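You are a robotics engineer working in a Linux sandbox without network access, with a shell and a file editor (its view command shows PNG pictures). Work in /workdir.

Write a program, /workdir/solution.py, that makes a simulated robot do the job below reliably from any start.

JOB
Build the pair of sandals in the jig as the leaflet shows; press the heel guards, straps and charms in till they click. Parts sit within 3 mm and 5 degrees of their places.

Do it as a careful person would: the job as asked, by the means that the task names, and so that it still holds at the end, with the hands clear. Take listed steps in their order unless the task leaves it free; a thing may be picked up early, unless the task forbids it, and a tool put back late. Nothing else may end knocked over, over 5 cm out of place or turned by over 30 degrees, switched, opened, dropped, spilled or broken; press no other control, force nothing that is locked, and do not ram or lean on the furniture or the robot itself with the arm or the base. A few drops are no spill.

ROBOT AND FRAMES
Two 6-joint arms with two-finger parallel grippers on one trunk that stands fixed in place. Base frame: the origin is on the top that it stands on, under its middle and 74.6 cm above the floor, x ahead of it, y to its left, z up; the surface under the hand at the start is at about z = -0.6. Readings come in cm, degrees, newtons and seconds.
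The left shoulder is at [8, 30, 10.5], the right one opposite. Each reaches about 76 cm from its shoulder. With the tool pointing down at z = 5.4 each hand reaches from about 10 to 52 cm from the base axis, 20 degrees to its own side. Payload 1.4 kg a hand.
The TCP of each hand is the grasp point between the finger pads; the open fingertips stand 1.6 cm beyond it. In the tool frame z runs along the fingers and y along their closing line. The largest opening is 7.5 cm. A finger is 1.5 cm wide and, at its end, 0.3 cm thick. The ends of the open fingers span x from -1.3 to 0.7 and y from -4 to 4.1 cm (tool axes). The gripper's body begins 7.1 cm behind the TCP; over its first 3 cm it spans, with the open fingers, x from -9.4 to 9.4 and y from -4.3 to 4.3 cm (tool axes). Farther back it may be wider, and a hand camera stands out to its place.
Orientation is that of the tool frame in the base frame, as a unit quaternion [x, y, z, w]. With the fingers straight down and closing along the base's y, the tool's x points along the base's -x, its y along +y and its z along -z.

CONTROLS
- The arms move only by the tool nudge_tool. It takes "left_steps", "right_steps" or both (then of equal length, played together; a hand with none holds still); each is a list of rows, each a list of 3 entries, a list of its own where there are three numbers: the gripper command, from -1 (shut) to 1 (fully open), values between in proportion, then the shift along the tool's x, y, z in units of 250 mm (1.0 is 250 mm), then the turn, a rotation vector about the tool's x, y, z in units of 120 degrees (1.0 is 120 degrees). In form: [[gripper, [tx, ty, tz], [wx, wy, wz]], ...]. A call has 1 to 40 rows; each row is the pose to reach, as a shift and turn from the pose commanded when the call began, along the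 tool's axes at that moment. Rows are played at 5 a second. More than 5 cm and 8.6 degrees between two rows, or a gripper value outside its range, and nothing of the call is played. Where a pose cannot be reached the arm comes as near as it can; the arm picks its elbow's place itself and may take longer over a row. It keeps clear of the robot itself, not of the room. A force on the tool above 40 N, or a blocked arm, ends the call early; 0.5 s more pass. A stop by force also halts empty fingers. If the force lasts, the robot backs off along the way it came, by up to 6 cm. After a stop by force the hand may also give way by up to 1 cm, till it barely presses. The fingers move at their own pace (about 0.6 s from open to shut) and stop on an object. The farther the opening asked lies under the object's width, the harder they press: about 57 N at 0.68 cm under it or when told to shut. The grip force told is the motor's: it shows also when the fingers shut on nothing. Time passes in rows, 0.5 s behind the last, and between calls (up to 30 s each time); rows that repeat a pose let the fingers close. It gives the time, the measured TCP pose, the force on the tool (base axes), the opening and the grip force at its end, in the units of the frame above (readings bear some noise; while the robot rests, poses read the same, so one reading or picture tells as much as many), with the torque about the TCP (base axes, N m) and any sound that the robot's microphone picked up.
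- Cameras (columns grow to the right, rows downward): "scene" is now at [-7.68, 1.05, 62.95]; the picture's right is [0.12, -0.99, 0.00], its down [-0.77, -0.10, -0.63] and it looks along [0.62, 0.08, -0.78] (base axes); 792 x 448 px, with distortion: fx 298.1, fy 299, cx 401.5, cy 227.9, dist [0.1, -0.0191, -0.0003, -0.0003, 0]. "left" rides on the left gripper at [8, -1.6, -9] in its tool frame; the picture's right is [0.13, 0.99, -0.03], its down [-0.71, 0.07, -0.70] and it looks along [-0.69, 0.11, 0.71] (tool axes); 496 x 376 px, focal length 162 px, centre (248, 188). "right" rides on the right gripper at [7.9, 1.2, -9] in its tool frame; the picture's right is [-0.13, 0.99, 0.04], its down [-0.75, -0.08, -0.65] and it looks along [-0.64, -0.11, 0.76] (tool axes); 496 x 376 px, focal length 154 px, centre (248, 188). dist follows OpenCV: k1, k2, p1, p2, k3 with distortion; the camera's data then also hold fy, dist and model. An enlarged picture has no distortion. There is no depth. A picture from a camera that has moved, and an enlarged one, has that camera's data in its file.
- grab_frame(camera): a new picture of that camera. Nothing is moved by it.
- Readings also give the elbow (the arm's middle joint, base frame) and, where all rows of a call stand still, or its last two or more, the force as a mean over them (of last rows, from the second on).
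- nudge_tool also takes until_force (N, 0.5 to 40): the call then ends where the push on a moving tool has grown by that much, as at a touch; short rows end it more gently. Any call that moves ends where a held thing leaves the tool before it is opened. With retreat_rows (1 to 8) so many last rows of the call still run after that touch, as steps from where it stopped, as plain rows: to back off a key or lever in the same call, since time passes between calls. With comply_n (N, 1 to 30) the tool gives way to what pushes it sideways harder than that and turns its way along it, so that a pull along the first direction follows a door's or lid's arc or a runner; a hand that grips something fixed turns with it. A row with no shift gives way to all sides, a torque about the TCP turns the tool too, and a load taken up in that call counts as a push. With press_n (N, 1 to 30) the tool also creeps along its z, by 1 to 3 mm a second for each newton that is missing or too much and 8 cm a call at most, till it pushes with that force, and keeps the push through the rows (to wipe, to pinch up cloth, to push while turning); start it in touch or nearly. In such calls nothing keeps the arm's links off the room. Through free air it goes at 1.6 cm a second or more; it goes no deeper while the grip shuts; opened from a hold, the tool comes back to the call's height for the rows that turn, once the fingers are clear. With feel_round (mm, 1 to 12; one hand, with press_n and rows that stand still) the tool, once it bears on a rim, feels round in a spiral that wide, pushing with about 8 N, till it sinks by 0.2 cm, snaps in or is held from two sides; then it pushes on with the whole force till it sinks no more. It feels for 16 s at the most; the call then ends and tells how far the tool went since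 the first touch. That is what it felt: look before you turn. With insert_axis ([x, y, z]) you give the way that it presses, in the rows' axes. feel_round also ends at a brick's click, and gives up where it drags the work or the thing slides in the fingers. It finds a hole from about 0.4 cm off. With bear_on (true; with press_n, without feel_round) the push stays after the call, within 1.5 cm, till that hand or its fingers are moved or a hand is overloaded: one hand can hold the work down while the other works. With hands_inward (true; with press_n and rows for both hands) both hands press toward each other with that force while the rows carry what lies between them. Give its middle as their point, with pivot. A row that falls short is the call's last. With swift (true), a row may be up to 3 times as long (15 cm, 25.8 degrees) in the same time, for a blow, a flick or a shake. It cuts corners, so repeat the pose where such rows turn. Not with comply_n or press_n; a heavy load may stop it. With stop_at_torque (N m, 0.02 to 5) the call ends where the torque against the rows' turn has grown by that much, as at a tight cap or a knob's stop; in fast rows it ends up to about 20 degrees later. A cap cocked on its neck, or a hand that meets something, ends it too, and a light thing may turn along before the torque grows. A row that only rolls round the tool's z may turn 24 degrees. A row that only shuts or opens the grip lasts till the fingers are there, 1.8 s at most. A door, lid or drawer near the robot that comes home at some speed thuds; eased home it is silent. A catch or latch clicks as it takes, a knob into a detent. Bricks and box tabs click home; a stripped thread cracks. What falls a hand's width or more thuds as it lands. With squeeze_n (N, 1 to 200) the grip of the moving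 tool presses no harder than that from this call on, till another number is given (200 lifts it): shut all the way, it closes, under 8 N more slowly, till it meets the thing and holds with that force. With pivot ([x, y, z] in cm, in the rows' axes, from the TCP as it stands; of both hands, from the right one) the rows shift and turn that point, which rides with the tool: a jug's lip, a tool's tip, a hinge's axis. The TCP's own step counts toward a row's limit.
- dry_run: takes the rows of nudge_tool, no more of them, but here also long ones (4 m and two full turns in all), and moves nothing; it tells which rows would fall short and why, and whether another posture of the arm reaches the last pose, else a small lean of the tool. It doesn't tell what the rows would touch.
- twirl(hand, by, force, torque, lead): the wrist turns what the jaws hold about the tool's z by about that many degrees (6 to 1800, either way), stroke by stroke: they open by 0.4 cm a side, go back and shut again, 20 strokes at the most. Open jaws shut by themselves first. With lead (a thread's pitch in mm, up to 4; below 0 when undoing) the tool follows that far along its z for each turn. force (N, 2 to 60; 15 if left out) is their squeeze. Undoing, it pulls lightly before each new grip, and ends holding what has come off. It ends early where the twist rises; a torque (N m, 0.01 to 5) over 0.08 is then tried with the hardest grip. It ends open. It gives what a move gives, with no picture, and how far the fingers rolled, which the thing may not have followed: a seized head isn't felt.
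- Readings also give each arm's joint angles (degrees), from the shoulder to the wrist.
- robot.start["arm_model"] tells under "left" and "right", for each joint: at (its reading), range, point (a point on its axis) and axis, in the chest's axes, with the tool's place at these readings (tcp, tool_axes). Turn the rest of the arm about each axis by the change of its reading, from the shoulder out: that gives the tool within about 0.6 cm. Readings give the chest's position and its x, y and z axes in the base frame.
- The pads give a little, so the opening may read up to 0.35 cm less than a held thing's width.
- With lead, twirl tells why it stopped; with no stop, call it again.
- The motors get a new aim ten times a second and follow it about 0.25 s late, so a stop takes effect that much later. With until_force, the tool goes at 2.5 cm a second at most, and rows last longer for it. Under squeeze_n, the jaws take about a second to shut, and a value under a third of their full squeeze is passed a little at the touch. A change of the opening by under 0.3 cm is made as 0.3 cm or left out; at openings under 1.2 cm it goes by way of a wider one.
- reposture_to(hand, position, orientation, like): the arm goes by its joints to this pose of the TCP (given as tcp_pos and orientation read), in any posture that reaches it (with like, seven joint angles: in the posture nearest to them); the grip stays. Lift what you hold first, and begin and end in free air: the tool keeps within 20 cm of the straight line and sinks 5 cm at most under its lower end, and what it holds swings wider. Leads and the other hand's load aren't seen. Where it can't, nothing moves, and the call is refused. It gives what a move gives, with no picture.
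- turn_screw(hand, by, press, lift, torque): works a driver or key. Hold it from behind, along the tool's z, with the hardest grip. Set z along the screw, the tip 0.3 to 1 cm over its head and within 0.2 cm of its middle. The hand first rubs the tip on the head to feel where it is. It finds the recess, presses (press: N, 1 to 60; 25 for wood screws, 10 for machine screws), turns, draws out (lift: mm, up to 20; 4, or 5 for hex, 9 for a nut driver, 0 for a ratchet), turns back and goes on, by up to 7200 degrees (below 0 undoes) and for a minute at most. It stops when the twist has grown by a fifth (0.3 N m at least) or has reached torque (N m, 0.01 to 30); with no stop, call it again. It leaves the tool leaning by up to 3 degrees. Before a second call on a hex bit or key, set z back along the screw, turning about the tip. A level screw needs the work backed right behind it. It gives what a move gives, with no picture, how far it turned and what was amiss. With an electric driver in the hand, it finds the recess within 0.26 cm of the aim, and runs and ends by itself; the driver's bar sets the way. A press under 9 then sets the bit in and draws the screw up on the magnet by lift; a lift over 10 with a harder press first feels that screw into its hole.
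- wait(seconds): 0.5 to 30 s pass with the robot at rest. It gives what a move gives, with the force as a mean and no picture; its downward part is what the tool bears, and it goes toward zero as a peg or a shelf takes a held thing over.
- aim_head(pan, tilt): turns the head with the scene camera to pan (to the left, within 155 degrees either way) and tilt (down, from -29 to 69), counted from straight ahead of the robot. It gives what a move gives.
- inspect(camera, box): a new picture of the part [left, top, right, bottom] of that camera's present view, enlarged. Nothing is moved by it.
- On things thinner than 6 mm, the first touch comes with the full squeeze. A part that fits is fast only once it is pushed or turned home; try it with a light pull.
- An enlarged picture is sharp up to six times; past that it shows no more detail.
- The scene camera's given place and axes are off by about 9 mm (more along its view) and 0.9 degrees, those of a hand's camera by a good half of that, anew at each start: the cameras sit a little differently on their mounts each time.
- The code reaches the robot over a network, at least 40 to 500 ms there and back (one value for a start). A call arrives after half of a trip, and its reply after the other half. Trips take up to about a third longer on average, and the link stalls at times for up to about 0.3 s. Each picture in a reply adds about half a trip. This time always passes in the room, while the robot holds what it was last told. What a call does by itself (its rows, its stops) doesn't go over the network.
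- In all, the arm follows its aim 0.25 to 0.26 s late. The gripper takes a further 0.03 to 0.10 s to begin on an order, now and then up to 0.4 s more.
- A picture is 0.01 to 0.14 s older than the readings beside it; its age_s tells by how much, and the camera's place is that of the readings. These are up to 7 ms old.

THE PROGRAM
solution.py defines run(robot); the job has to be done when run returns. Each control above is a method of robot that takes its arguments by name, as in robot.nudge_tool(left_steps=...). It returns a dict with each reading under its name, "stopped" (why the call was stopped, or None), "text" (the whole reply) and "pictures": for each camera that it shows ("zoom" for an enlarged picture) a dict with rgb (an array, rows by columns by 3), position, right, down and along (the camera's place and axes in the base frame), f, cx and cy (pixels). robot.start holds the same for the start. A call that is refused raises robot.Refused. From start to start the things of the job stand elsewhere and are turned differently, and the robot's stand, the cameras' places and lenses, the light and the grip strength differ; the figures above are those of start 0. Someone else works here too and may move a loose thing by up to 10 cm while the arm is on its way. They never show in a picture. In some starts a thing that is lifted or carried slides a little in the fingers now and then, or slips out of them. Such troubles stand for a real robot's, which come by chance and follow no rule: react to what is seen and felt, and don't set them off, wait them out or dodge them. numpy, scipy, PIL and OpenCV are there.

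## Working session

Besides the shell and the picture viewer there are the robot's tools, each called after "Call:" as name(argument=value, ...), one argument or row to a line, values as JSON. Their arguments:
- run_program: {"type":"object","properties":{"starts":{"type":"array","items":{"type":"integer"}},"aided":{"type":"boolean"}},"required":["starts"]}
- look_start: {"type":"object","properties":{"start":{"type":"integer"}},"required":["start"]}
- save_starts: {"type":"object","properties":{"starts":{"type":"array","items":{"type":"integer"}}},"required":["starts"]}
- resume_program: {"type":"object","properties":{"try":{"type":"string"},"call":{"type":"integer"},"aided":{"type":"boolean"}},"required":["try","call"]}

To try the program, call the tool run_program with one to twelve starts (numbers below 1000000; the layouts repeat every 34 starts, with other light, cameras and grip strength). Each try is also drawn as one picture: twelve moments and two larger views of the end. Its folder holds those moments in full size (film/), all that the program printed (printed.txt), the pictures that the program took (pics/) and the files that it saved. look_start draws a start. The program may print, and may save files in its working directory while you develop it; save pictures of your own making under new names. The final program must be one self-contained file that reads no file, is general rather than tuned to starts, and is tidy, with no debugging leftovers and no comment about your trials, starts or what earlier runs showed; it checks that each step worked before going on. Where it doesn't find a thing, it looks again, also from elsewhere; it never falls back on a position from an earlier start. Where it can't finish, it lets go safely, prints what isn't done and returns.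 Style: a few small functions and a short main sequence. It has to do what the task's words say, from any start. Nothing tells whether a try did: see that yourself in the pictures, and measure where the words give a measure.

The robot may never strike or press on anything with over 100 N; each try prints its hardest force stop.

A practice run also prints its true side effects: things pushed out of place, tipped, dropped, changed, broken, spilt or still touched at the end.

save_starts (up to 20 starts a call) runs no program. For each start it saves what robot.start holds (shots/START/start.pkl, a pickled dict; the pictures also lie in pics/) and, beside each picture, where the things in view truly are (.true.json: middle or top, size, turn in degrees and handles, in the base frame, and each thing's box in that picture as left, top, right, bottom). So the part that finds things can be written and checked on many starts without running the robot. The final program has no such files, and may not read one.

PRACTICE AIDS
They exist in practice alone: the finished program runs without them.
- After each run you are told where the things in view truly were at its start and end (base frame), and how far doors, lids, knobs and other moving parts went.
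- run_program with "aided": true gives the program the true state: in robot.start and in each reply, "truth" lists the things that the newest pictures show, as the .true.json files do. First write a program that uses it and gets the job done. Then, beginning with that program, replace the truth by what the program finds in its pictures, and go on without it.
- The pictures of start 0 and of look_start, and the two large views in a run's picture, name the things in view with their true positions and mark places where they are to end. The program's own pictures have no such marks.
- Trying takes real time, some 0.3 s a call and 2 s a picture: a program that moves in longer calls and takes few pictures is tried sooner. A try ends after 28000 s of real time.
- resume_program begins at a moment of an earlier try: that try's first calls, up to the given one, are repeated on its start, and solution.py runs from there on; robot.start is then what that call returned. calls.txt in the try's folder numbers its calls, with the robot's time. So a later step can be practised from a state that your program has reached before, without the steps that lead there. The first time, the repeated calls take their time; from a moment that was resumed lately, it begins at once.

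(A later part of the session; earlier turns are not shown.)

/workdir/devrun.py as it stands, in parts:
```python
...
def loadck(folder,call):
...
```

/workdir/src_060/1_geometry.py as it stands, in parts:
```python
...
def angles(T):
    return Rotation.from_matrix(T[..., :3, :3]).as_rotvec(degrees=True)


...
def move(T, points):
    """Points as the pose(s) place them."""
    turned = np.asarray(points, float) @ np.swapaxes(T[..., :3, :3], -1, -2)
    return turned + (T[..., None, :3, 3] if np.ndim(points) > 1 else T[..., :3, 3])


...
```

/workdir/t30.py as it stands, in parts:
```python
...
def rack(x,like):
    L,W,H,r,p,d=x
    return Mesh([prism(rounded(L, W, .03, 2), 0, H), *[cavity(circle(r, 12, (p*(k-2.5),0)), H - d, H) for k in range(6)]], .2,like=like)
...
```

```bash
cd /workdir; cat src/8_grasps.py
```

```text
# ------------------------------------------------------------------ choosing grasps

# By kind: squeeze (N), force that presses it home (N), height of the approach, how far short of its seat it is let go
Handling = namedtuple('Handling', 'squeeze force rise short')
HANDLING = {'sole': Handling(14, 6, 2.4, 0), 'cushion': Handling(9, 6, 1.8, .5), 'footbed': Handling(10, 6, 1.8, .27),
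            'guard': Handling(6, 34, 3.4, .5), 'strap': Handling(6, 34, 2.4, .4), 'charm': Handling(200, 34, 2.2, 0)}
# Where on the pads a part may sit: x in the tool's frame, distance from the tip, cost
PADS = [(.07, .75, 0), (.07, .42, .2), (.07, .28, .5), (.4, .23, 1), (-.3, .23, 1)]
DEEP_PADS = [(.07, 1.5, 0), (.07, 1.1, .7)]  # a heel guard turns out of a shallow pinch
END_PINCHES = {'footbed': [((0, 5.3, .7), 0, 4.9, 2), ((0, -3.5, .7), 0, 4.55, 2)],
               'strap': [*(((x, 0, 3.3), 90, 5.6, abs(x)) for x in (-2.3, -1.3, 1.3, 2.3)), *(((0, y, 2.6), 0, 5.84, 4) for y in (-1.7, 1.7))]}
Grasps = namedtuple('Grasps', 'pose width opening cost')
Place = namedtuple('Place', 'host T cost short is_seat', defaults=(0, 0, False))
Move = namedtuple('Move', 'cost arm grasp width opening place')


def opposite_sides(outline, z, step, most_skew=.4):
    """Pinches across an outline, whose two points of contact face each other well enough."""
    for angle in np.arange(0, 180, step):
        R = turn('z', angle)[:2, :2]
        along, aside = (outline @ R).T
        a, b = aside[along > along.max() - .03], aside[along < along.min() + .03]
        skew = max(a.min() - b.max(), b.min() - a.max(), 0) / np.ptp(along)
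        if skew < most_skew:
            centre = R @ ((along.max() + along.min()) / 2, (a.mean() + b.mean()) / 2)
            yield (*centre, z), angle, np.ptp(along), 8 * skew + .7 * (max(np.ptp(a), np.ptp(b)) < .25 * np.ptp(along)) + np.ptp(along) / 2


def pinches(part):
    """Where the fingers may close on a part: the point between them, their direction about z, the width and a cost."""
    top, outline = part.mesh.hull[:, 2].max(), part.mesh.hull[:, :2]
    if part.kind == 'charm':
        heights = (.47, .6 if tilt(part.T) < 135 else .27)
        return [(*pinch, cost + extra) for z, extra in zip(heights, (0, .7)) for *pinch, cost in opposite_sides(outline, z, 9)]
    if part.kind == 'cushion':
        return list(opposite_sides(outline, top - .1, 15))
    if part.kind == 'footbed':
        return [((0, y, top - .15), 0, 4.9, abs(y - .5) / 3) for y in (-1, .5, 2, 3.5)]
    if part.kind == 'sole':
        sides = [[np.interp(y, *side[np.argsort(side[:, 1])].T[::-1]) for side in (outline[outline[:, 0] < 0], outline[outline[:, 0] > 0])]
                 for y in (-1, -2.5, -4)]
        return [(((a + b) / 2, y, -.4), 0, b - a, -y / 4) for y, (a, b) in zip((-1, -2.5, -4), sides)]
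    if part.kind == 'guard':
        return [((0, -.44, top / 2 + z), 0, 4.89, abs(z) / 2) for z in (-1.3, -.6, 0, .6, 1.3)]
    return [((0, .3, 2.3), 0, 5.84, 4), ((0, 0, top - 1), 90, 5.6, 0)]


def make_grasps(points, pitches, pads, margins=(.55, .3)):
    """Poses of the tool in a part's frame."""
    rows = [(pose(point) @ turn('z', angle + flip) @ turn('y', 180 + pitches) @ pose((-x, 0, depth - TIP)),
             width, min(WIDEST, width + 2 * margin), cost + pad_cost + 4 * (margins[0] - margin))
            for (point, angle, width, cost), flip, (x, depth, pad_cost), margin in itertools.product(points, (-90, 90), pads, margins)]
    poses, *others = zip(*rows)
    return Grasps(np.concatenate(poses), *(np.repeat(column, len(pitches)) for column in others))


def deepened(grasps, corners):
    """The grasps, pushed on till each fingertip has passed the corner that it will close on."""
    _, across, along = np.moveaxis(move(inv(grasps.pose), corners), -1, 0)
    contacts = [np.where(side > side.max(1, keepdims=True) - .03, along, np.inf).min(1) for side in (across, -across)]
    return grasps._replace(pose=grasps.pose @ pose(np.outer((np.max(contacts, 0) + .22 - TIP).clip(0), (0, 0, 1))))


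def endways(grasps):
    """The grasps, turned so that they close along the part's z."""
    return grasps._replace(pose=turn('y', 90) @ grasps.pose)


def rolled(grasps, roll):
    """The grasps, with the hand tipped toward one finger."""
    return grasps._replace(pose=grasps.pose @ lift(TIP - .5) @ turn('x', roll) @ lift(.5 - TIP))


def grasps_of(part, more_pinches=(), roll=0):
    most = 42 if len(part.rests) == 1 else 180
    pitches = np.arange(-most, min(most + 1, 180), 5. if part.kind == 'guard' else 6.)
    sets = [make_grasps([*pinches(part), *more_pinches], pitches, {'charm': PADS[1:], 'guard': DEEP_PADS}.get(part.kind, PADS))]
    if part.kind == 'charm':
        sets.append(endways(make_grasps([(((PEG - HEAD) / 2, 0, 0), 0, HEAD + PEG, 4)], pitches, PADS[:3])))
    if part.kind == 'guard':
        sets.append(endways(make_grasps([((-GUARD_HEIGHT / 2, y, x), 0, GUARD_HEIGHT, 3) for x, y in arc(2.35, 205, 335, 3)], pitches, PADS[:1])))
    grasps = rolled(Grasps(*map(np.concatenate, zip(*sets))), roll)
    return deepened(grasps, part.mesh.hull) if part.kind == 'charm' else grasps._replace(width=grasps.width * np.cos(np.radians(roll)))


def peg_grasps(roll):
    """Holds on a charm's peg that keep clear of its head."""
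    points = [((0, 0, .1 - PEG), angle, PEG_WIDTH, 0) for angle in range(0, 180, 10)]
    grasps = rolled(make_grasps(points, np.arange(60., 301, 6), PADS[1:]), roll)
    return selected(grasps, move(grasps.pose, SHUT_TIPS)[..., 2].max(1) < 0)


def makeshift_grasps(part):
    """Sets of holds that will do to fetch a part: near its ends, askew, by a peg, or with the hand tipped toward one finger."""
    ends = END_PINCHES.get(part.kind, [])
    for slant in (0, 9, 17, 24, 31):
        askew = [(point, angle + side * slant, width / np.cos(np.radians(slant)), cost + 2)
                 for point, angle, width, cost in pinches(part) + ends for side in (-1, 1) if slant and part.mesh.size > 5]
        yield grasps_of(part, ends + askew)
        for side in (-1, 1) if slant and len(part.rests) > 1 else ():
            yield grasps_of(part, ends, side * slant)
        if part.kind == 'charm':
            yield from map(peg_grasps, {-slant, slant})


def selected(grasps, which):
    return Grasps(*(column[which] for column in grasps))


def workable(arm, places, grasps, costs, room, rise, enough=np.inf, one_per=None):
    """Adds to the costs, by place and grasp, what it takes to get the hand there; infinite where that cannot be done.

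    The cheapest pairs are tried first, till there are enough, and if asked only till there is one per 'place' or 'grasp'.
    """
    downward, sideways = (places[:, 2, :3] @ grasps.pose[:, :3, axis].T for axis in (2, 1))
    pairs = np.argwhere(np.isfinite(costs) & (downward < -.5) & ((abs(sideways) < .45) | (grasps.opening == 0)))
    i, k = pairs[RANDOM.permutation(len(pairs))[:20000]].T
    T, totals = places[i] @ grasps.pose[k], np.full(costs.shape, np.inf)
    q = arm.joints(np.array([T, lift(rise) @ T]))
    slack = arm.leeway(q).min(0)
    cost = costs[i, k] + 4 * (1 + downward[i, k]) + 4 * abs(sideways[i, k]) + (10 - slack).clip(0) / 5
    order, key = np.flatnonzero(slack > 3), {'place': i, 'grasp': k, None: np.arange(len(i))}[one_per]
    order = order[room.headroom(room.wide, move(T[order], BODY_CORNERS)) > -.1]
    order = order[np.argsort(cost[order])]
    while len(order) and enough > 0:
        n = order[:200]
        fingers = move(T[n], finger_points(grasps.opening[k[n]]))
        free = np.minimum(room.headroom(room.fine, fingers), room.headroom(room.wide, move(T[n], BODY)) - .2)
        cost[n] += 4 * (.3 - free).clip(0) + (.3 - room.headroom(room.wide, fingers)).clip(0, .5)
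        cost[n] += 10 * (room.headroom(room.wide, fingers[:, FINGER_ROOTS]) < 0) + 3 * room.crowding(move(T[n], BODY))
        n = n[free > .04]
        from_itself = self_gap(arm, q[:, n], grasps.opening[k[n]]).min(0)
        cost[n] += 10 * (1.2 - from_itself).clip(0)
        n = n[arm_is_clear(arm, q[:, n], room).all(0) & (from_itself > arm.least_gap)]
        totals[i[n], k[n]] = cost[n]
        order, enough = order[200:][~np.isin(key[order[200:]], key[n])], enough - len(n)
    return totals


def leaning(T, axis, lean):
    """The pose, tipped about one of its own axes."""
    return T @ pose(R=spin(np.multiply.outer(lean, axis)))


def tipped_back(part, seat, ahead, height, lean):
    """A heel guard's pose over its slot, leaning back on its foot."""
    foot = pose(move(seat, part.mesh.middle) + (0, -1, -GUARD_HEIGHT / 2))
    return pose((0, ahead, part.entry + height)) @ foot @ turn('x', lean) @ inv(foot) @ seat


def present_hold(arm):
    return Grasps(arm.grasp[None], np.array([arm.span]), np.array([arm.width + .4]), np.zeros(1))


def ways_to_take(arm, part, room, grasps=None):
    if arm.load:
        return present_hold(arm)
    T, grasps = part.T, grasps or grasps_of(part)
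    costs = grasps.cost + norm(T[:3, 3] - arm.base[:3, 3]) / 30
    alike = [norm(angles(inv(hold) @ grasps.pose), axis=1) < 10 for side, hold in part.failed_holds[-8:] if side == arm.side]
    costs += .5 * len(alike) + np.array([0, 3, np.inf])[np.minimum(sum(alike), 2)]
    costs = workable(arm, T[None], grasps, costs[None], room, HANDLING[part.kind].rise)[0]
    return selected(grasps._replace(cost=costs), np.isfinite(costs))


def handling_costs(arm, part, places, grasps, room, **limits):
    """By place and grasp: the cost of holding the part there."""
    _, poses, costs, short, is_seat = map(np.array, zip(*places))
    too_narrow = np.outer(is_seat, abs(grasps.pose[:, 0, 1]) > .7) & (part.kind == 'strap')  # squeezed across, it misses its slots
    costs = np.where(too_narrow, np.inf, costs[:, None] + grasps.cost)
    if part.kind == 'charm' and is_seat.all():  # it turns in a skewed pinch, and only an upright hand can press it home
        square = [width for _, _, width, _ in opposite_sides(part.mesh.hull[:, :2], 0, 9, .05)]
        costs += np.where(np.isin(grasps.width, square), 3 * (grasps.pose[:, 2, 2] > -.94), np.inf)
    if part.kind == 'guard' and is_seat.all():
        for lean in (7, 14):
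            costs += 4 * np.isinf(workable(arm, tipped_back(part, poses, -.3, .3, lean), grasps, costs, room, .3))
    return workable(arm, pose(np.outer(short, (0, 0, 1))) @ poses, grasps, costs, room, HANDLING[part.kind].rise, **limits)


def moves(arms, part, places, room, holds=None):
    """For the places that the part can be taken to: the best move to each, the cheapest first."""
    found = []
    for arm in arms:
        grasps = ways_to_take(arm, part, room, holds)
        if len(grasps.pose) and places:
            costs = handling_costs(arm, part, places, grasps, room, enough=400)
            found += [Move(row[k], arm, grasps.pose[k], grasps.width[k], grasps.opening[k], place)
                      for place, row, k in zip(places, costs, costs.argmin(1)) if np.isfinite(row[k])]
    return sorted(found, key=lambda option: option.cost)


def seat_places(part):
    seats = part.seats[(tilt(part.seats) < 90) | (part.kind == 'guard' and not part.turned_over)]
    return [Place(part.host, T, 0, HANDLING[part.kind].short, True) for T in seats]


def awkwardness(part, poses):
    """How far these poses are turned from the part's seat."""
    between = inv(part.seat @ part.symmetry[:1 if part.turned_over else None])[:, None] @ poses
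    turned = np.degrees(np.arccos(((np.trace(between[..., :3, :3], axis1=-2, axis2=-1) - 1) / 2).clip(-1, 1)))
    return (tilt(between) / 15 + turned / 90).min(0)


def table_places(part, arms, room):
    """Free places on the table, in front of the robot, where the part may be laid down."""
    spots = Chart(TABLE[0] + 10, (TABLE[1, 0] - 10, 6), 4).points().reshape(-1, 3) + (*RANDOM.uniform(-3, 1, 2), 0)
    clearance = Room.chart.lookup(ndimage.distance_transform_edt(room.fine == 0), spots) * Room.chart.step
    reach = np.array([abs(norm((spots - arm.base[:3, 3])[:, :2], axis=1) - 32) for arm in arms])
    costs = reach.min(0) / 8 + norm(spots, axis=1) / 25 + (11 - clearance).clip(0) / 3
    good = np.flatnonzero((clearance > 3) & (move(inv(arms[0].stand), spots)[:, 0] > 14))
    for_each_and_all = (costs + np.vstack([reach, reach.max(0)]) / 5)[:, good] + RANDOM.uniform(0, 1.5, len(good))
    chosen = np.unique(good[np.argsort(for_each_and_all)[:, :4]])
    rests = [alike for rest in part.rests for alike in sorted(part.symmetry[:, :3, :3] @ rest, key=part.T[2, :3].dot)[:2]]
    turns = orientations(np.unique(np.round(rests, 6), axis=0), folds(1), 30) @ pose(-part.mesh.middle)
    turns[:, 2, 3] -= move(turns, part.mesh.hull)[..., 2].min(1)
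    poses = (pose(spots[chosen])[:, None] @ turns).reshape(-1, 4, 4)
    samples = part.mesh.points[::len(part.mesh.points) // 60] - part.mesh.middle
    footprint = part.mesh.middle + np.vstack([samples * .4, samples + .5 * unit(samples)])
    free = Room.chart.lookup(room.wide, move(poses, footprint)).max(1) == 0
    shaky = [max(0, 12 - steadiness(part.mesh, -T[2, :3])) for T in turns]
    costs = np.add.outer(costs[chosen], shaky).ravel() + awkwardness(part, poses) + RANDOM.uniform(2, 3, len(poses))
    return [Place(None, T, cost) for T, cost in zip(poses[free], costs[free])]


def hole_places(part):
    """A charm can stand in its hole, turned any way, while the hand takes a new hold."""
    poses = part.seats[0] @ turn('z', np.arange(0, 360, 15))
    return [Place(part.host, T, cost + RANDOM.uniform(9, 10), .3) for T, cost in zip(poses, awkwardness(part, poses))]


def slanted(part, place):
    """Ways to let a part go at a slant, from which it sinks onto a place where it lies on its side."""
    along = place.T[:3, 2]
    across = np.cross((0, 0, 1), along)
    for slant in {'charm': [12 * across], 'guard': [42 * across, 90 * along, -90 * along]}.get(part.kind, []):
        T = nudged(place.T @ pose(part.mesh.middle), np.r_[0, 0, 0, slant]) @ pose(-part.mesh.middle)
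        if abs(along[2]) < .1:
            yield place._replace(T=lift(-move(T, part.mesh.hull)[:, 2].min()) @ T, cost=place.cost + 3 + norm(slant) / 10)


def stages(arms, part, room):
    """The part's seat, and then the places from which it takes one, two and three moves to get there."""
    goals = seat_places(part)
    yield goals
    places = table_places(part, arms, room) + (hole_places(part) if part.kind == 'charm' else [])
    grasps = grasps_of(part)
    fit_now = np.isfinite([workable(arm, part.T[None], grasps, grasps.cost[None], room, 1)[0] for arm in arms]).any(0)
    grasps = selected(grasps, fit_now | (RANDOM.permutation(len(grasps.pose)) < 6000))
    for _ in range(3):
        costs = np.full(len(places), np.inf)
        for arm in arms if goals and places else []:
            onward = handling_costs(arm, part, goals, grasps, room, one_per='grasp').min(0)
            useful = selected(grasps._replace(cost=onward), np.isfinite(onward))
            costs = np.minimum(costs, handling_costs(arm, part, places, useful, room, one_per='place').min(1, initial=np.inf))
        goals = [place._replace(cost=cost) for place, cost in zip(places, costs) if np.isfinite(cost)]
        goals += [other for place in goals for other in slanted(part, place)]
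        yield goals


def next_move(bench, part):
    """The first of the fewest moves that take the part to its seat, if there are any."""
    room = bench.room(part)
    if any(len(ways_to_take(arm, part, room).pose) for arm in bench.arms):
        for goals in stages(bench.arms, part, room):
            for plan in moves(bench.arms, part, goals, room):
                return plan


def free_slides(bench, part, room):
    """Steps by which a part can slide, with costs that are lower the easier it is to get at afterwards."""
    outline, foot = ring(part.outline, 0), move(part.T, part.mesh.hull)[:, 2].min()
    rim = np.linspace(outline, np.roll(outline, 1, 0), 8).reshape(-1, 3) + (0, 0, foot)
    core = rim - .4 * unit(rim - rim.mean(0))
    space = ndimage.distance_transform_edt(room.fine == 0) * Room.chart.step
    on_a_sandal = foot > SOLE_HEIGHT and bench.jig.distance_to([part.middle]) < 0  # which would be dragged along
    for way, length in itertools.product(ring(circle(1, 24), 0), () if on_a_sandal else (2, 4.5, 8)):
        places = part.middle, part.middle + length * way
        overlaps = (Room.chart.lookup(room.fine, core + way * np.linspace(0, length, 14)[:, None, None]) > foot + .1).sum(1)
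        to_edge = [np.min([at[:2] - TABLE[0], TABLE[1] - at[:2]]) for at in places]
        reach = [min(abs(norm((at - arm.base[:3, 3])[:2]) - 32) for arm in bench.arms) for at in places]
        if np.diff(overlaps).max() <= 0 and overlaps[-1] == 0 and to_edge[1] > min(to_edge[0], 6) and reach[1] < max(reach[0], 24):
            yield length * way, 2 * max(reach[1], 10) - 2 * min(Room.chart.lookup(space, places[1]), 3.5) - length / 2 + RANDOM.uniform(0, 3)


def touch_points(part, way):
    """Where the shut fingertips may start to push a part this way, with costs. A guard on its back rocks if pushed across."""
    corners = move(part.T, part.mesh.hull) - part.middle
    sides = ConvexHull(corners[:, :2]).equations
    *normal, offset = sides[(sides[:, :2] @ way[:2] / sides[:, 2]).argmax()]
    behind = part.middle - way * offset / (way[:2] @ normal) + (0, 0, corners[:, 2].min())
    cost = part.mesh.size * (1 - (way[:2] @ normal) ** 2) + 16 * (part.kind == 'guard') * np.cross(way, part.T[:3, 2])[2] ** 2
    return [(behind - back * way, cost + 2 * abs(back - 1.2), back) for back in (.7, 1.2, 2, 3)]


def pushes(arm, part, slides, room, without):
    """For each slide that the arm can make, the best way: the cost, the arm, its tool's first pose and step, and the part's step."""
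    options = [(point, step + (back - .4) * unit(step), cost + extra) for step, cost in slides for point, extra, back in touch_points(part, unit(step))]
    points, steps, costs = map(np.array, zip(*options))
    outward = np.interp(norm((part.middle - arm.base[:3, 3])[:2]), (8, 20, 40, 60), (-35, 0, 0, 35))
    aside, lean, twist = RANDOM.uniform((-50, outward - 24, -120), (50, outward + 24, 120), (600, 3)).T
    poses = turn('z', aside) @ natural(arm, part.middle, lean, twist) @ pose((-.07, 0, .7 - TIP))
    poses[:, 2, 3] += .35 - move(poses, SHUT_TIPS)[..., 2].min(1)
    grasps = Grasps(poses, *np.zeros((3, len(poses))))
    grasps = selected(grasps, arm.leeway(arm.joints(pose(part.middle) @ poses)) > 0)
    edge_on = 1 - abs(unit(steps) @ unit(grasps.pose[:, :3, 1] * (1, 1, 0)).T)
    overhang = (-unit(steps) @ grasps.pose[:, :3, 2].T).clip(0)  # fingers that lean over a part press it down
    costs = costs[:, None] + 6 * edge_on + 40 / part.mesh.size * overhang ** 2
    totals = workable(arm, pose(points), grasps, costs, room, HANDLING[part.kind].rise, 3000)
    for share in (1, .5):
        totals[np.isinf(workable(arm, pose(points + share * steps), grasps, totals, without, 1))] = np.inf
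    for (gain, _), rows in zip(slides, np.split(np.arange(len(points)), len(slides))):
        if totals[rows].min(initial=np.inf) < np.inf:
            i = rows[totals[rows].min(1).argmin()]
            yield totals[i].min(), arm, pose(points[i]) @ grasps.pose[totals[i].argmin()], steps[i], gain


def best_slide(bench, part):
    """A way to push a part to where it is easier to get at, if possible to where a hand can take it."""
    room, without, moved, grasps = bench.room(), bench.room(part), copy.copy(part), grasps_of(part)
    slides = list(free_slides(bench, part, without))
    ways = sorted((way for arm in bench.arms if slides for way in pushes(arm, part, slides, room, without)), key=lambda way: way[0])

    def cost_with_taking(way):
        moved.T, moved.failed_holds = pose(way[-1]) @ part.T, []
        costs = np.concatenate([np.full(8, 70), *(ways_to_take(arm, moved, without, grasps).cost for arm in bench.arms)])
        return way[0] + np.sort(costs)[:8].mean()
    return min(ways[:30], key=cost_with_taking)[1:] if ways else None
```

```bash
cd /workdir; cat src/4_arm.py
```

```text
# ------------------------------------------------------------------ the arms

LINKS = [('z', (0, 0, 0)), ('y', (2, 0, 0)), ('y', (0, 0, 26.4)), ('y', (-6, 0, 24.5)), ('x', (0, 0, 7.4)), ('z', (0, 0, 0))]
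TOOL = pose((4.4, 0, 16.63))
LIMITS = np.array([(-145, 145), (-88, 118), (24, 175), (-88, 88), (-88, 88), (-118, 118)])
FRICTION = np.array([.25, .7, -.55, .55, .55, .4])  # how far each joint trails its command, signed for dithering
STIFFNESS = np.array([2.44, 2.44, 2.44, .305, .305, .305])  # N cm per square degree
WIDEST, TIP = 7.5, 1.6
LEAST_GAP = .2  # how near a hand is planned to come to where the robot would stop it, to keep clear of itself
# A finger's cross-sections: z, back and front x, inner and outer y
FINGER = np.array([(TIP, -.5, .65, .005, .2), (-1.1, -3, .65, .08, .68), (-3, -5, .65, .2, 1.5), (-5.1, -9.5, .65, .28, 2.55)])


def chain(q):
    """Frames of the six joints and of the tool, in the arm's own frame."""
    frames = [np.eye(4)]
    for j, (axis, offset) in enumerate(LINKS):
        frames.append(frames[-1] @ pose(offset) @ turn(axis, q[..., j]))
    return np.stack(frames[1:] + [frames[-1] @ TOOL], -3)


def forward(q):
    return chain(q)[..., -1, :, :]


def inverse(T):
    """Joint angles for tool poses in the arm's own frame; NaN where out of reach."""
    wrist = (T @ inv(TOOL))[..., :3, 3]
    q1 = np.arctan2(wrist[..., 1], wrist[..., 0])
    R = turn('z', -np.degrees(q1)) @ T
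    pitch = (np.arctan2(R[..., 0, 2], R[..., 2, 2]) + np.pi / 4) % (2 * np.pi) - np.pi / 4
    x, z = norm(wrist[..., :2], axis=-1) - 2 - 7.4 * np.sin(pitch), wrist[..., 2] - 7.4 * np.cos(pitch)
    upper, fore = 26.4, np.hypot(6, 24.5)
    cos = (x * x + z * z - upper ** 2 - fore ** 2) / (2 * upper * fore)
    bend = np.arccos(np.where(abs(cos) < 1, cos, np.nan))
    q2 = np.arctan2(x, z) - np.arctan2(fore * np.sin(bend), upper + fore * np.cos(bend))
    q3 = bend + np.arctan2(6, 24.5)
    q5, q6 = -np.arcsin(np.clip(R[..., 1, 2], -1, 1)), np.arctan2(R[..., 1, 0], R[..., 1, 1])
    return np.degrees(np.stack([q1, q2, q3, pitch - q2 - q3, q5, q6], -1))


def leeway(q):
    """Degrees to the nearest joint limit; those of a nearly straight elbow add little reach and count less."""
    return np.nan_to_num(np.minimum((q - LIMITS[:, 0]) / (1, 1, 3, 1, 1, 1), LIMITS[:, 1] - q).min(-1), nan=-99)


def jacobian(q):
    """How the tool shifts and turns with each joint."""
    places = forward(q + np.r_[np.zeros((1, 6)), .01 * np.eye(6)])
    return gap(places[0], places[1:]).T / .01


def gravity_loads(q):
    """Rough moments of the arm's weight about its joints."""
    frames = chain(q)
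    places, axes = frames[..., :6, :3, 3], np.stack([frames[..., j, :3, 'xyz'.index(a)] for j, (a, _) in enumerate(LINKS)], -2)
    masses = np.array([0, .6, 1.1, .75, .65, .8])
    centres = np.concatenate([places[..., :5, :], move(frames[..., 5, :, :], [(0, 0, 8.8)])], -2)
    levers = np.einsum('jk,...kx->...jx', np.triu(np.ones((6, 6))) * masses, centres) - masses[::-1].cumsum()[::-1, None] * places
    return (np.cross(levers, (0, 0, -.1)) * axes).sum(-1)


def finger_rings(width, side):
    return [np.array([(x, side * (y + width / 2), z) for x, y in ((back, inner), (front, inner), (front, outer), (back, outer))])
            for z, back, front, inner, outer in FINGER]


def finger_triangles(width):
    return np.vstack([loft(*finger_rings(width, side)) for side in (-1, 1)])


def finger_points(width):
    """Points on both fingers, for one opening or many."""
    points = []
    for z in TIP - np.array([0, .25, .5, .8, 1.2, 1.8, 2.7, 3.6, 4.6, 5.7, 6.8]):
        back, front, inner, outer = (np.interp(-z, -FINGER[:, 0], column) for column in FINGER.T[1:])
        points += itertools.product(np.linspace(back, front, 5), (-outer, -inner, inner, outer), [z])
    return points + np.sign(points) * (0, .5, 0) * np.asarray(width)[..., None, None]


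SHUT_TIPS, FINGER_ROOTS = finger_points(0)[:20], finger_points(0)[:, 2] < -2.5


class Arm:
    """One arm: what its motors read (`read`), where its joints truly are (`q`), and its moves."""

    # Calibration terms: base pose, camera mount, joint offsets, and the joints' sag and play under load
    USUAL = np.array([[0] * 6, [0] * 6, [0] * 6, [.02, .04, .02, .2, .22, .2], [.14, .33, .15, .1, .11, .14]])
    SPREAD = np.array([[1.5, 1.5, 1.5, 1, 1.5, 2], [.45, .45, .8, .5, .5, .5], [1e-3, 1, 1.5, 2, 2, 2],
                       [.01, .02, .06, .15, .15, .1], [.05, .12, .05, .08, .05, .05]])

    def __init__(self, robot, side, stand):
        self.robot, self.side, self.stand, self.other = robot, side, stand, None
        self.mounting = pose((6, 30 if side == 'left' else -30, 10.5))
        self.picture = robot.start['pictures'][side]
        self.given_base, self.given_mount = stand @ self.mounting, inv(self.tool_reading(robot.start)) @ inv(self.mounting) @ camera_pose(self.picture)
        self.sightings, self.touches, self.bias, self.opening, self.white = [], [], np.zeros(6), WIDEST, np.full(3, 150.)
        self.load = self.grasp = self.span = self.handled = None
        self.barred, self.least_gap = [], LEAST_GAP
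        self.use(self.USUAL)
        self.take_readings(robot.start)
        self.synchronise()
        self.home = self.q

    def use(self, terms):
        self.terms, self.base = terms, nudged(self.given_base, terms[0])
        self.mount = self.given_mount @ nudged(np.eye(4), terms[1])

    def errors(self, read, drive=0.):
        loads = gravity_loads(read) - np.degrees(STIFFNESS) / 100 * drive
        return self.terms[2] + self.terms[3] * loads + self.terms[4] * np.tanh(loads / (.27, .2, .35, .08, .14, .18))

    def tool_reading(self, reply):
        R = Rotation.from_quat(reply[self.side + '_orientation']).as_matrix()
        return inv(self.mounting) @ pose(reply[self.side + '_tcp_pos'], R)

    def take_readings(self, reply):
        """Blends the joint readings with the tool's finer position reading."""
        a, sign = reply[self.side + '_joint angles'], -1 if self.side == 'left' else 1
        read = np.array([sign * a[0], a[1], a[3], a[4], sign * (a[5] - 90), sign * a[6]])
        slopes, miss = jacobian(read), gap(forward(read), self.tool_reading(reply))
        trust = slopes.T / np.array([.015, .015, .015, .08, .08, .08]) ** 2
        self.read = read + np.linalg.solve(np.eye(6) / .04 ** 2 + trust @ slopes, trust @ miss)
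        self.reply, self.width = reply, reply[self.side + '_grip_width']

    def synchronise(self):
        """Commands the present pose outright, so that the next rows start from a known command."""
        self.command = self.read
        for back in (0, .5, 2):
            target = self.read.clip(LIMITS[:, 0] + back, LIMITS[:, 1] - back) - (0, 0, back, 0, 0, 0)
            T = self.mounting @ forward(target)
            try:
                self.take_readings(self.robot.reposture_to(
                    hand=self.side, position=T[:3, 3].tolist(), like=self.reply[self.side + '_joint angles'],
                    orientation=Rotation.from_matrix(T[:3, :3]).as_quat().tolist()))
            except self.robot.Refused:
                continue
            self.command = target
            return

    @property
    def q(self):
        return self.read + self.errors(self.read, self.command - self.read)

    @property
    def tool(self):
        return self.place(self.q)

    def place(self, q):
        return self.base @ forward(q)

    def joints(self, T):
        return inverse(inv(self.base) @ T)

    def leeway(self, q):
        return leeway(q - self.terms[2])

    def calibrate(self):
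        """Fits the arm's errors to all sightings and touches of the jig."""
        read, drive, seen = (np.array(column) for column in zip(*self.sightings))

        def misses(x):
            self.use(x.reshape(5, 6) * self.SPREAD + self.USUAL)
            placed = self.place(read + self.errors(read, drive)) @ self.mount @ seen
            felt = [move(self.place(at + self.errors(at, push)), finger_points(0))[:, 2].min() - JIG_TOP for at, push in self.touches]
            return np.r_[(gap(np.eye(4), placed) / [.05, .05, .05, .12, .12, .12]).ravel(), np.array(felt) / .015, x]
        best = least_squares(misses, ((self.terms - self.USUAL) / self.SPREAD).ravel(), loss='soft_l1', f_scale=2.5, max_nfev=20)
        misses(best.x)
        return best.fun[:6 * len(read)].reshape(-1, 6)  # DEV

    def rows(self, commands):
        steps = inv(forward(self.command)) @ forward(commands)
        return {self.side + '_steps': [[self.opening / 3.75 - 1, (s[:3, 3] / 25).tolist(), (w / 120).tolist()] for s, w in zip(steps, angles(steps))]}

    def play(self, commands, **options):
        for first in range(0, len(commands), 24):
            part = np.array(commands[first:first + 24])
            try:
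                self.take_readings(self.robot.nudge_tool(**self.rows(part), **options))
            except self.robot.Refused as refusal:
                self.synchronise()
                raise Trouble(refusal)
            self.command = part[-1]
            for sound in re.findall('snap|click|pop', self.reply['text']) if self.handled else []:
                self.handled.clicked = sound != 'pop'
            if self.reply['stopped'] or 'short' in self.reply['text']:
                why = self.reply['stopped'] or 'the arm fell short'
                log('STOP', self.reply['stopped'], self.reply['text'][:0], self.read, part[-1])  # DEV
                if not self.reply['stopped']:
                    self.barred.append(self.command + self.errors(self.command))
                for arm in self, self.other:  # a stop resets the commands of both
                    arm.take_readings(self.reply)
                    arm.synchronise()
                if 'squeeze_n' not in options:
                    raise Trouble(why)

    def commands(self, path):
        return path - self.errors(path - self.terms[2]) + self.bias

    def shake(self, path, strengths, extra=0., **options):
        """Follows the tool poses while all joints shake, by so many times their friction, and then stands still."""
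        q = self.joints(path)
        if self.leeway(q).min() < 0:
            raise Trouble('the %s arm cannot reach there' % self.side)
        commands = self.commands(q) + extra
        shakes = np.outer(strengths * (-1) ** np.arange(len(path)), FRICTION)
        self.play(np.vstack([commands + shakes, commands[-1:]]), **options)

    def glide(self, goal, settle=0, stride=.8, extra=0.):
        """Moves the tool straight to the goal; a fading shake of `settle` rows more takes out the joints' friction."""
        start = self.tool
        step = gap(start, goal)
        count = int(max(norm(step[:3]), norm(step[3:]) / 3) / stride) + 2
        shares = np.r_[np.linspace(0, 1, count + 1)[1:], np.ones(settle)]
        path = np.array([nudged(start, share * step) for share in shares])
        self.shake(path, np.r_[np.full(count, 2.5), np.linspace(2.8, 1, settle)], extra)

    def settle(self, goal, tolerance, points=((0, 0, TIP),)):
        """Glides to the goal till these points of the tool lie within the tolerance of their places. Returns the miss."""
        for tried in range(4):
            if tried == 2 and (abs(self.joints(goal) - self.q) > .4 + abs(FRICTION)).any():
                self.synchronise()
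            self.glide(goal, 10)
            self.bias = (self.bias + .25 * (self.joints(goal) - self.q).clip(-.4, .4)).clip(-.35, .35)
            miss = norm((move(self.tool, points) - move(goal, points)) * (1, 1, .6), axis=1).max()
            log('  settle', miss, gap(goal, self.tool))  # DEV
            if miss < tolerance:
                break
        return miss

    def rise(self, height):
        """Goes straight up, as far as the arm can."""
        goals = pose(np.outer(np.linspace(height, .2, 8), (0, 0, 1))) @ self.tool
        self.glide(goals[np.argmax(self.leeway(self.joints(goals)) > 1)], 1, .5)

    def give(self, T, point):
        """How far the joints give for each newton with which a point that rides with the tool presses down."""
        force, lever = -self.base[2, :3], self.base[:3, :3].T @ (point - T[:3, 3])
        return jacobian(self.joints(T)).T @ np.r_[force, np.radians(np.cross(lever, force))] / STIFFNESS

    def stir(self, T, point, reach, twist, force=3):
        """Presses lightly with the point while the tool circles round the pose and turns to and fro."""
        phase = np.linspace(0, 1, 22)
        size, way = abs(np.sin(np.pi * phase)) ** .5, np.exp(4j * np.pi * phase)
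        steps = np.c_[reach * way.real, reach * way.imag, np.zeros((22, 3)), twist * np.sin(6 * np.pi * phase)] * size[:, None]
        self.shake(np.array([nudged(T, step) for step in steps]), np.full(22, 2.8), force * self.give(T, point))

    def push(self, T, point, forces):
        """Presses straight down with the point, with these forces one after the other."""
        self.shake(np.array([T] * len(forces)), np.full(len(forces), 2.), np.outer(forces, self.give(T, point)))

    def touch_down(self, T, level):
        """Lowers the fingers from the pose till they touch a surface near this level. Returns the surface's height."""
        T = lift(level - .2 - move(T, finger_points(self.width))[:, 2].min()) @ T
        self.glide(T, 2, .4)
        self.push(T, move(T, (0, 0, TIP)), np.array([1, 2, 3, 3, 3, 3]))
        return move(self.tool, finger_points(self.width))[:, 2].min()

    def grip(self, opening, squeeze=200):
        self.opening = np.clip(opening, 0, WIDEST)
        self.play([self.command] * 3, squeeze_n=squeeze)

    def pinch(self, squeeze):
        """Shuts the fingers with this force, till a soft thing gives way no more."""
        for _ in range(4):
            before = self.width
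            self.grip(0, squeeze)
            if squeeze > 8 or before - self.width < .06:
                break

    def view(self, point, size):
        """An enlarged picture of the ball of this size around the point."""
        camera = self.tool @ self.mount
        reply = self.robot.inspect(camera=self.side, box=zoom_box(View(self.picture, camera), point, size, 31))
        LAST[:] = reply, self  # DEV
        return View(reply['pictures']['zoom'], camera, self.white)
```

```bash
cd /workdir
cat src/5_survey.py | sed -n 100,260p; sed -n 175,206p src/2_parts.py; grep -n "ALLOW" src/*.py | cut -c1-200
```

```text
def not_table(balanced, shown):
    """Mask of the plan's cells that do not have the table's colour."""
    soft = cv2.GaussianBlur(balanced, (0, 0), 1.2)
    colour, level = chroma(soft), soft.mean(-1)
    sample = shown & (abs(colour) > .07) & (level > .5)
    if not sample.any():
        return sample
    usual = np.median(colour.real[sample]) + 1j * np.median(colour.imag[sample])
    plain = (abs(colour - usual) < .05 + .2 * abs(usual)) & (level > .4 * np.median(level[sample]))
    return ndimage.binary_opening(shown & ~plain, iterations=2)


def thick_parts(mask, radius):
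    """The portion of a mask on the plan that discs of this radius can cover."""
    core = ndimage.distance_transform_edt(mask) * PLAN.step > radius
    return ndimage.distance_transform_edt(~core) * PLAN.step < radius + .5 if core.any() else core


def likely_spots(part, balanced, allowed):
    """Points on the plan where a patch of the part's size and colour shows."""
    shade, sigma = tint(balanced, part.colour), part.mesh.size / 5 / PLAN.step
    if part.colour == 'white':
        field = edge_field(150 * cv2.GaussianBlur(balanced, (0, 0), .6)) * allowed
        busy = ndimage.gaussian_filter(abs(field), sigma) - abs(ndimage.gaussian_filter(field, sigma))
        likeness = 3 * busy * cv2.GaussianBlur(shade * allowed, (0, 0), sigma / 2)
    else:
        likeness = cv2.GaussianBlur(shade * allowed, (0, 0), sigma) - .8 * cv2.blur(shade, (int(7 * sigma),) * 2) * (part.kind != 'rack')
    spots = peaks(PLAN, .6, likeness, 0 * likeness, 8, part.mesh.size / 2)
    return [T[:3, 3] for score, T in spots if score > max(.05, .3 * spots[0][0])]


def outline_poses(part, view, allowed):
    """For each good match of a long flat part's outline: both ways round that it may lie."""
    top, bottom = part.mesh.hull[:, 2].max(), part.mesh.hull[:, 2].min()
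    chart = Chart(*TABLE, .3)
    score, turns = match_outlines(view, chart, top - bottom, part.outlines, np.arange(0, 360, 5))
    spots = peaks(chart, -bottom, score * PLAN.lookup(allowed, chart.points()), turns, 6, 5)
    return [T @ turn('z', [-2, 0, 2, 178, 180, 182]) for _, T in spots]


def lowered(mesh, T, eye, support):
    """The pose, slid along the line of sight till the shape rests on the support's height."""
    sight = unit(move(T, mesh.middle) - eye)
    steps = np.arange(-6, 6, .02)[:, None] * sight
    clearance = move(T, mesh.hull)[:, 2].min() + steps[:, 2] - Room.chart.lookup(support, move(T, mesh.middle) + steps)
    return pose(steps[np.argmax(clearance <= 0)]) @ T if clearance.min() <= 0 else T


def matches(part, view, pose_sets, support, reach):
    """Score and pose of the best fit from each set of poses."""
    def plausible(T):
        middle = move(T, part.mesh.middle)
        return view.shows(view.project(middle)) and part.may_be_at(middle)
    found = []
    for poses in pose_sets:
        if plausible(poses[0]):
            close = view.cropped(move(poses[0], part.mesh.middle), 1.7 * part.mesh.size + 1)
            poses = np.array([lowered(part.mesh, T, view.T[:3, 3], support) for T in poses])
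            raised = move(poses[0], part.mesh.hull)[:, 2].min() > .5
            found.append(best_pose(part, poses, close, reach, (.5, .5, .5, 8, 8, 10) if raised and part.outlines else (.5, .5, .1, 2, 2, 10), 2))
    return [(score, T) for score, T, _ in found if score > .24 and plausible(T)]


def best_assignment(group, options, least):
    """One pose or None for each of these like parts, no two in the same place."""
    def worth(choice):
        places = [move(T, part.mesh.middle) for part, (_, T) in zip(group, choice) if T is not None]
        apart = all(norm(a - b) > 2.5 for a, b in itertools.combinations(places, 2))
        return sum(score for score, _ in choice) * apart
    return [T for _, T in max(itertools.product(*(found + [(least, None)] for found in options)), key=worth)]


def find_parts(view, wanted, known, ground, covered, least=.4, region=True):
    """Looks for the wanted parts, the large ones first. Returns the mask of other things on the table."""
    image, shown = from_above(view, PLAN, .6)
    balanced, heights, known = image / view.white.astype('f'), ground.copy(), list(known)
    shapes = [silhouette(view, move(thing.T, thing.mesh.hull)) for thing in known]
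    foreign = not_table(balanced, shown) & ~covered
    for thing in known:
        stamp(heights, thing.mesh, thing.T)

    def kin(part):
        return -round(part.mesh.size), part.kind, part.colour

    def clutter():
        return ndimage.binary_fill_holes(foreign & ~np.any(shapes, 0))
    for _, group in itertools.groupby(sorted(wanted, key=kin), kin):
        group = list(group)
        part = group[0]
        allowed = shown & region & ~thick_parts(clutter(), 2.4 if part.mesh.size < 5 else 6)
        allowed &= ~np.any([shape & (thing.colour == part.colour) for thing, shape in zip(known, shapes)], 0)
        options = [[] for _ in group]
        if part.outlines:
            sets, allowed = outline_poses(part, view, allowed & ~shapes[0]), allowed & shapes[0]
            options = [matches(one, view, sets, 0 * heights, .5) for one in group]
        if not part.outlines or any(one.carried for one in group):
            spots = likely_spots(part, balanced, allowed & ~(covered & (part.colour in ('white', 'dark'))))
            sets, support = [part.poses_at(spot, 8 + 30 / part.mesh.size) for spot in spots], heights * (part.kind != 'rack')
            options = [found + matches(one, view, sets, support, .3 * part.mesh.size) for one, found in zip(group, options)]
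        log('options', part.name, [[round(float(s), 2) for s, _ in o] for o in options])  # DEV
        for one, found, T in zip(group, options, best_assignment(group, options, least)):
            one.T, one.seen_closely = T, False
            one.hints += [(score, move(other, one.mesh.middle) * (1, 1, 0)) for score, other in found]
            if T is not None:
                known.append(one)
                shapes.append(silhouette(view, move(T, one.mesh.hull)))
                stamp(heights, one.mesh, T)
    fringe = ndimage.distance_transform_edt(~covered) * PLAN.step < 2.2
    return clutter() & ~fringe, fringe | ~shown


def clutter_heights(clutter, unseen):
    """Guesses the height of unknown things from their breadth. Tall ones stand at the back, where the leaflet leans."""
    inner = np.pad(clutter[6:-6, 6:-6], 6)
    labels, count = ndimage.label(ndimage.binary_opening(inner, iterations=3))
    radii = PLAN.step * np.array([0, *ndimage.maximum(ndimage.distance_transform_edt(labels), labels, np.arange(count) + 1)])
    areas, y = (np.bincount(labels.ravel()) * PLAN.step ** 2 * (radii > 0))[labels], PLAN.points()[..., 1]
    leaflet, tall = (areas > 400) & (y > 10), (radii[labels] > 2.2) & (y > 10)
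    partly_seen = ndimage.binary_dilation((areas > 5) & (y > 24) & ~tall, iterations=12)  # a box may have the table's colour
    heights = np.where(tall | partly_seen, 10, np.minimum(1.5 * radii, 3.9)[labels])
    depth = PLAN.step * np.maximum.accumulate(leaflet).cumsum(0)
    if leaflet.any():  # its foot is straight, also where a part hides it
        usual = np.median(depth[:, depth[-1] > 0], axis=1, keepdims=True)
        depth = np.maximum(depth, usual * (depth[-1] > max(usual[-1, 0] - 8, 0)))
    hidden_back = np.interp(y, (17.7, 33), (9, 36), left=0) * unseen
    return PLAN.lookup(np.maximum(np.where(depth > 0, 1 + 1.95 * depth, heights), hidden_back).astype('f'), Room.chart.points())
    def poses_at(self, point, step, rests=None):
        """All the ways it may lie with its middle at the point."""
        return pose(point) @ orientations(rests or self.rests, self.symmetry, step) @ pose(-self.mesh.middle)


def make_parts():
    """The rack, and the parts in the order of the leaflet."""
    jig = Part('jig', 'jig', JIG, 'dark')
    jig.T, jig.placed = np.eye(4), True
    feet = [('left', mirror, -5, 'orange', [('cloud', 'white', 1), ('ball', 'blue', 24), ('star', 'yellow', 5)]),
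            ('right', np.array, 5, 'teal', [('diamond', 'green', 4), ('heart', 'red', 1), ('flower', 'purple', 5)])]
    either_end = np.array([np.eye(4), lift(GUARD_HEIGHT) @ turn('y', 180)])
    either_face = np.array([np.eye(4), lift(CUSHION_HEIGHT) @ turn('y', 180)])
    parts = []
    for foot, flip, x, colour, charms in feet:
        sole = Part(foot + ' sole', 'sole', sole_mesh(flip), 'white', folds(1), jig, pose((x, 0, POCKET_FLOOR + SOLE_HEIGHT)), .6,
                    [flip(SOLE), flip(RECESS)])
        strap = Part(colour + ' strap', 'strap', strap_mesh(), colour, folds(1), sole, pose((0, 2.98, -1.24)), 1.24)
        parts += [sole, strap,
                  Part(colour + ' heel guard', 'guard', guard_mesh(), colour, either_end, sole, pose((0, -5.63, -1.26)), 1.26),
                  Part(foot + ' footbed', 'footbed', footbed_mesh(flip, LETTERS[foot]), 'cream', folds(1), sole, lift(-RECESS_DEPTH),
                       RECESS_DEPTH, [flip(BED)])]
        for name, outline, shade, count, at in ('round', ROUND, 'blue', 24, ROUND_AT), ('square', SQUARE, 'pink', 2, SQUARE_AT):
            parts.append(Part('%s %s cushion' % (foot, name), 'cushion', Mesh([prism(outline, 0, CUSHION_HEIGHT)], .12), shade,
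                              (folds(count)[:, None] @ either_face).reshape(-1, 4, 4), sole, pose((*at, .05 - WELL_DEPTH)), .75))
        for y, (name, shade, count) in zip((-1.9, 0, 1.9), charms):
            parts.append(Part('%s %s charm' % (shade, name), 'charm', charm_mesh(CHARMS[name]), shade, folds(count), strap,
                              pose((0, y, STRAP_HEIGHT)) @ turn('z', HEART_ALLOWANCE * (name == 'heart')), PEG))
    parts.sort(key=lambda part: ('sole', 'cushion', 'footbed', 'guard', 'strap', 'charm').index(part.kind))
    return Part('rack', 'rack', rack_mesh(), 'dark', folds(2)), parts
src/2_parts.py:88:HEART_ALLOWANCE = -2.3  # degrees by which it is set back, as it turns a little while it is pressed in
src/2_parts.py:202:                              pose((0, y, STRAP_HEIGHT)) @ turn('z', HEART_ALLOWANCE * (name == 'heart')), PEG))
```

```bash
cd /workdir; sed -n 55,92p src/2_parts.py; cat t99.py; export OPENBLAS_NUM_THREADS=1; cat > t105.py <<'E'
import sys,pickle,glob
A=sys.argv[1:];sys.argv=sys.argv[:1]
from t81 import *
import devrun
np.set_printoptions(precision=2,suppress=True,linewidth=200)
for r in sorted(glob.glob('runs/0[56][09]_start*')):
    c=sorted(glob.glob(r+'/ck*.pkl'))
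    if not c or r<'runs/059':continue
    b=devrun.loadck(r[5:],int(c[-1][-8:-4]))
    if b.rack.T is None:print(r,None);continue
    h=move(b.rack.T,b.rack.mesh.hull)
    print(r,b.rack.T[:3,3],h[:,2].min().round(2),h[:,2].max().round(2),angles(b.rack.T))
E
python3 t105.py 2>&1 | grep -v Warn
```

```text
    holes = [cavity(circle(.265, 12, (0, y)), STRAP_HEIGHT - .005, STRAP_HEIGHT) for y in (-1.9, 0, 1.9)]
    return Mesh([band, *tabs, *holes], .2, lambda p: abs(p[:, 2] - 1.241) > 1e-4)


def rack_mesh():
    holes = [cavity(circle(.255, 12, at), RACK_HEIGHT - .005, RACK_HEIGHT) for at in RACK_HOLES]
    return Mesh([prism(rounded(21.94, 2.8, .03, 2), 0, RACK_HEIGHT), *holes], .2)


def charm_mesh(outline):
    peg = loft(ring(circle(.138, 12), -PEG), *(ring(circle(PEG_WIDTH / 2, 12), z) for z in (.19 - PEG, .001)))
    return Mesh([prism(outline, 0, HEAD), peg], .08, lambda p: abs(p[:, 2] - .001) > 1e-4)


def both_halves(half):
    """A closed outline from its right half, which runs from the heel end to the toe end."""
    return np.vstack([half, mirror(half[1:-1])])


def five_times(half):
    """A five-fold outline from half a sector, which runs from a notch to the point at the toe end."""
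    sector = np.vstack([half, mirror(half[1:-1])])
    return np.vstack([sector @ turn('z', 72 * k)[:2, :2].T for k in range(5)])


CHARMS = {
    'cloud': both_halves(np.array([(0, -.49), (.621, -.49), (.81, -.396), (.896, -.195), (.898, -.02), (.697, .195), (.487, .226),
                                   (.435, .454), (.221, .616), (0, .659)])),
    'ball': circle(.78, 24),
    'star': five_times(np.array([(.309, .425), (.077, .842), (0, .878)])),
    'diamond': rounded(1.37, 1.37, .195, 3) @ turn('z', 45)[:2, :2],
    'heart': both_halves(np.array([(0, -.773), (.086, -.69), (.742, .021), (.819, .256), (.745, .524), (.52, .7), (.226, .703), (0, .531)])),
    'flower': five_times(np.array([(.323, .446), (.293, .632), (.169, .764), (0, .815)]))}
HEART_ALLOWANCE = -2.3  # degrees by which it is set back, as it turns a little while it is pressed in


def stable_rests(mesh, symmetry):
    """Directions, in a shape's own frame, that may point down while it lies at rest."""
import glob,re,sys,collections,numpy as np
out=collections.defaultdict(list)
for r in sorted(sum((glob.glob('runs/%s*'%a) for a in sys.argv[1:]),[])):
    last={}
    for l in open(r+'/log.txt'):
        m=re.search(r' gripped (\w+ \w+) charm width (\S+) of (\S+)',l)
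        if m:last[m[1]]=float(m[3])
        m=re.search(r' misfit (\w+ \w+) charm (\S+) (\S+) (\S+) clicked True',l)
        if m and 'ball' not in m[1]:out[m[1],last[m[1]]].append(round(float(m[4]),1))
for k in sorted(out):print(k,len(out[k]),sorted(out[k])[-14:], np.median(out[k]).round(1))
runs/059_start342 [ 0.36 16.19  0.03] 0.01 1.33 [ -0.14  -0.33 162.44]
runs/059_start343 [ 2.37 16.94 -0.01] -0.06 1.34 [  0.41   0.05 170.3 ]
runs/059_start345 [-0.83 13.71  0.22] 0.21 1.52 [ -0.03  -0.47 179.92]
runs/059_start346 [-0.   14.9   0.01] -0.02 1.34 [  -0.26    0.38 -179.85]
runs/059_start351 [ 0.08 14.91  0.01] -0.17 1.48 [0.3  0.88 0.88]
runs/059_start357 [ 0.1  16.01  0.01] -0.14 1.45 [  0.94  -1.71 176.  ]
runs/059_start358 [ 0.   15.52  1.39] -0.07 2.8 [92.06  0.13  0.02]
runs/059_start359 [ 0.54 13.3   0.  ] -0.09 1.38 [ 0.59  0.39 -0.41]
runs/059_start361 [ 0.27 13.42  0.02] -0.03 1.36 [   0.22    1.23 -179.6 ]
runs/059_start363 [ 1.63 13.65 -0.01] -0.05 1.32 [ 0.33  0.17 -0.54]
runs/059_start365 [ 0.04 14.92  0.  ] -0.1 1.4 [0.4  0.5  0.47]
runs/059_start370 [-0.07 15.9   0.99] -0.78 2.73 [91.46  2.71 -0.11]
runs/060_start379 [-0.74 13.9   0.02] -0.04 1.37 [ -0.45  -0.53 179.64]
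runs/060_start381 [ 1.73 19.21 -0.  ] -0.06 1.35 [  0.4   -0.1  150.54]
runs/060_start384 [ 6.38 15.   -0.23] -0.36 1.19 [  0.81  -0.63 158.53]
runs/060_start387 [ 2.88 18.53  0.01] -0.03 1.35 [ 0.64 -0.03 26.05]
runs/060_start388 [ 2.25 17.98  0.01] -0.08 1.38 [  0.58  -0.15 157.38]
runs/060_start389 [ 0.03 14.93 -0.  ] -0.05 1.33 [0.42 0.18 0.16]
runs/060_start392 [-0.   15.67  1.22] -0.3 2.71 [91.57  0.69 -0.02]
runs/060_start394 [-0.48 17.17  1.41] -0.08 2.85 [90.49 22.19 20.93]
runs/060_start395 [ 0.27 13.43  0.02] -0.01 1.34 [  -0.03    1.9  -179.43]
runs/060_start396 [ 3.18 16.21 -0.19] -0.26 1.18 [ 0.68 -0.2  22.79]
runs/060_start404 [ 0.02 15.69  1.2 ] -0.47 2.84 [91.64  1.86 -0.1 ]
runs/060_start429 [ 0.26 13.42  0.02] -0.01 1.34 [   0.13    0.81 -179.51]
```

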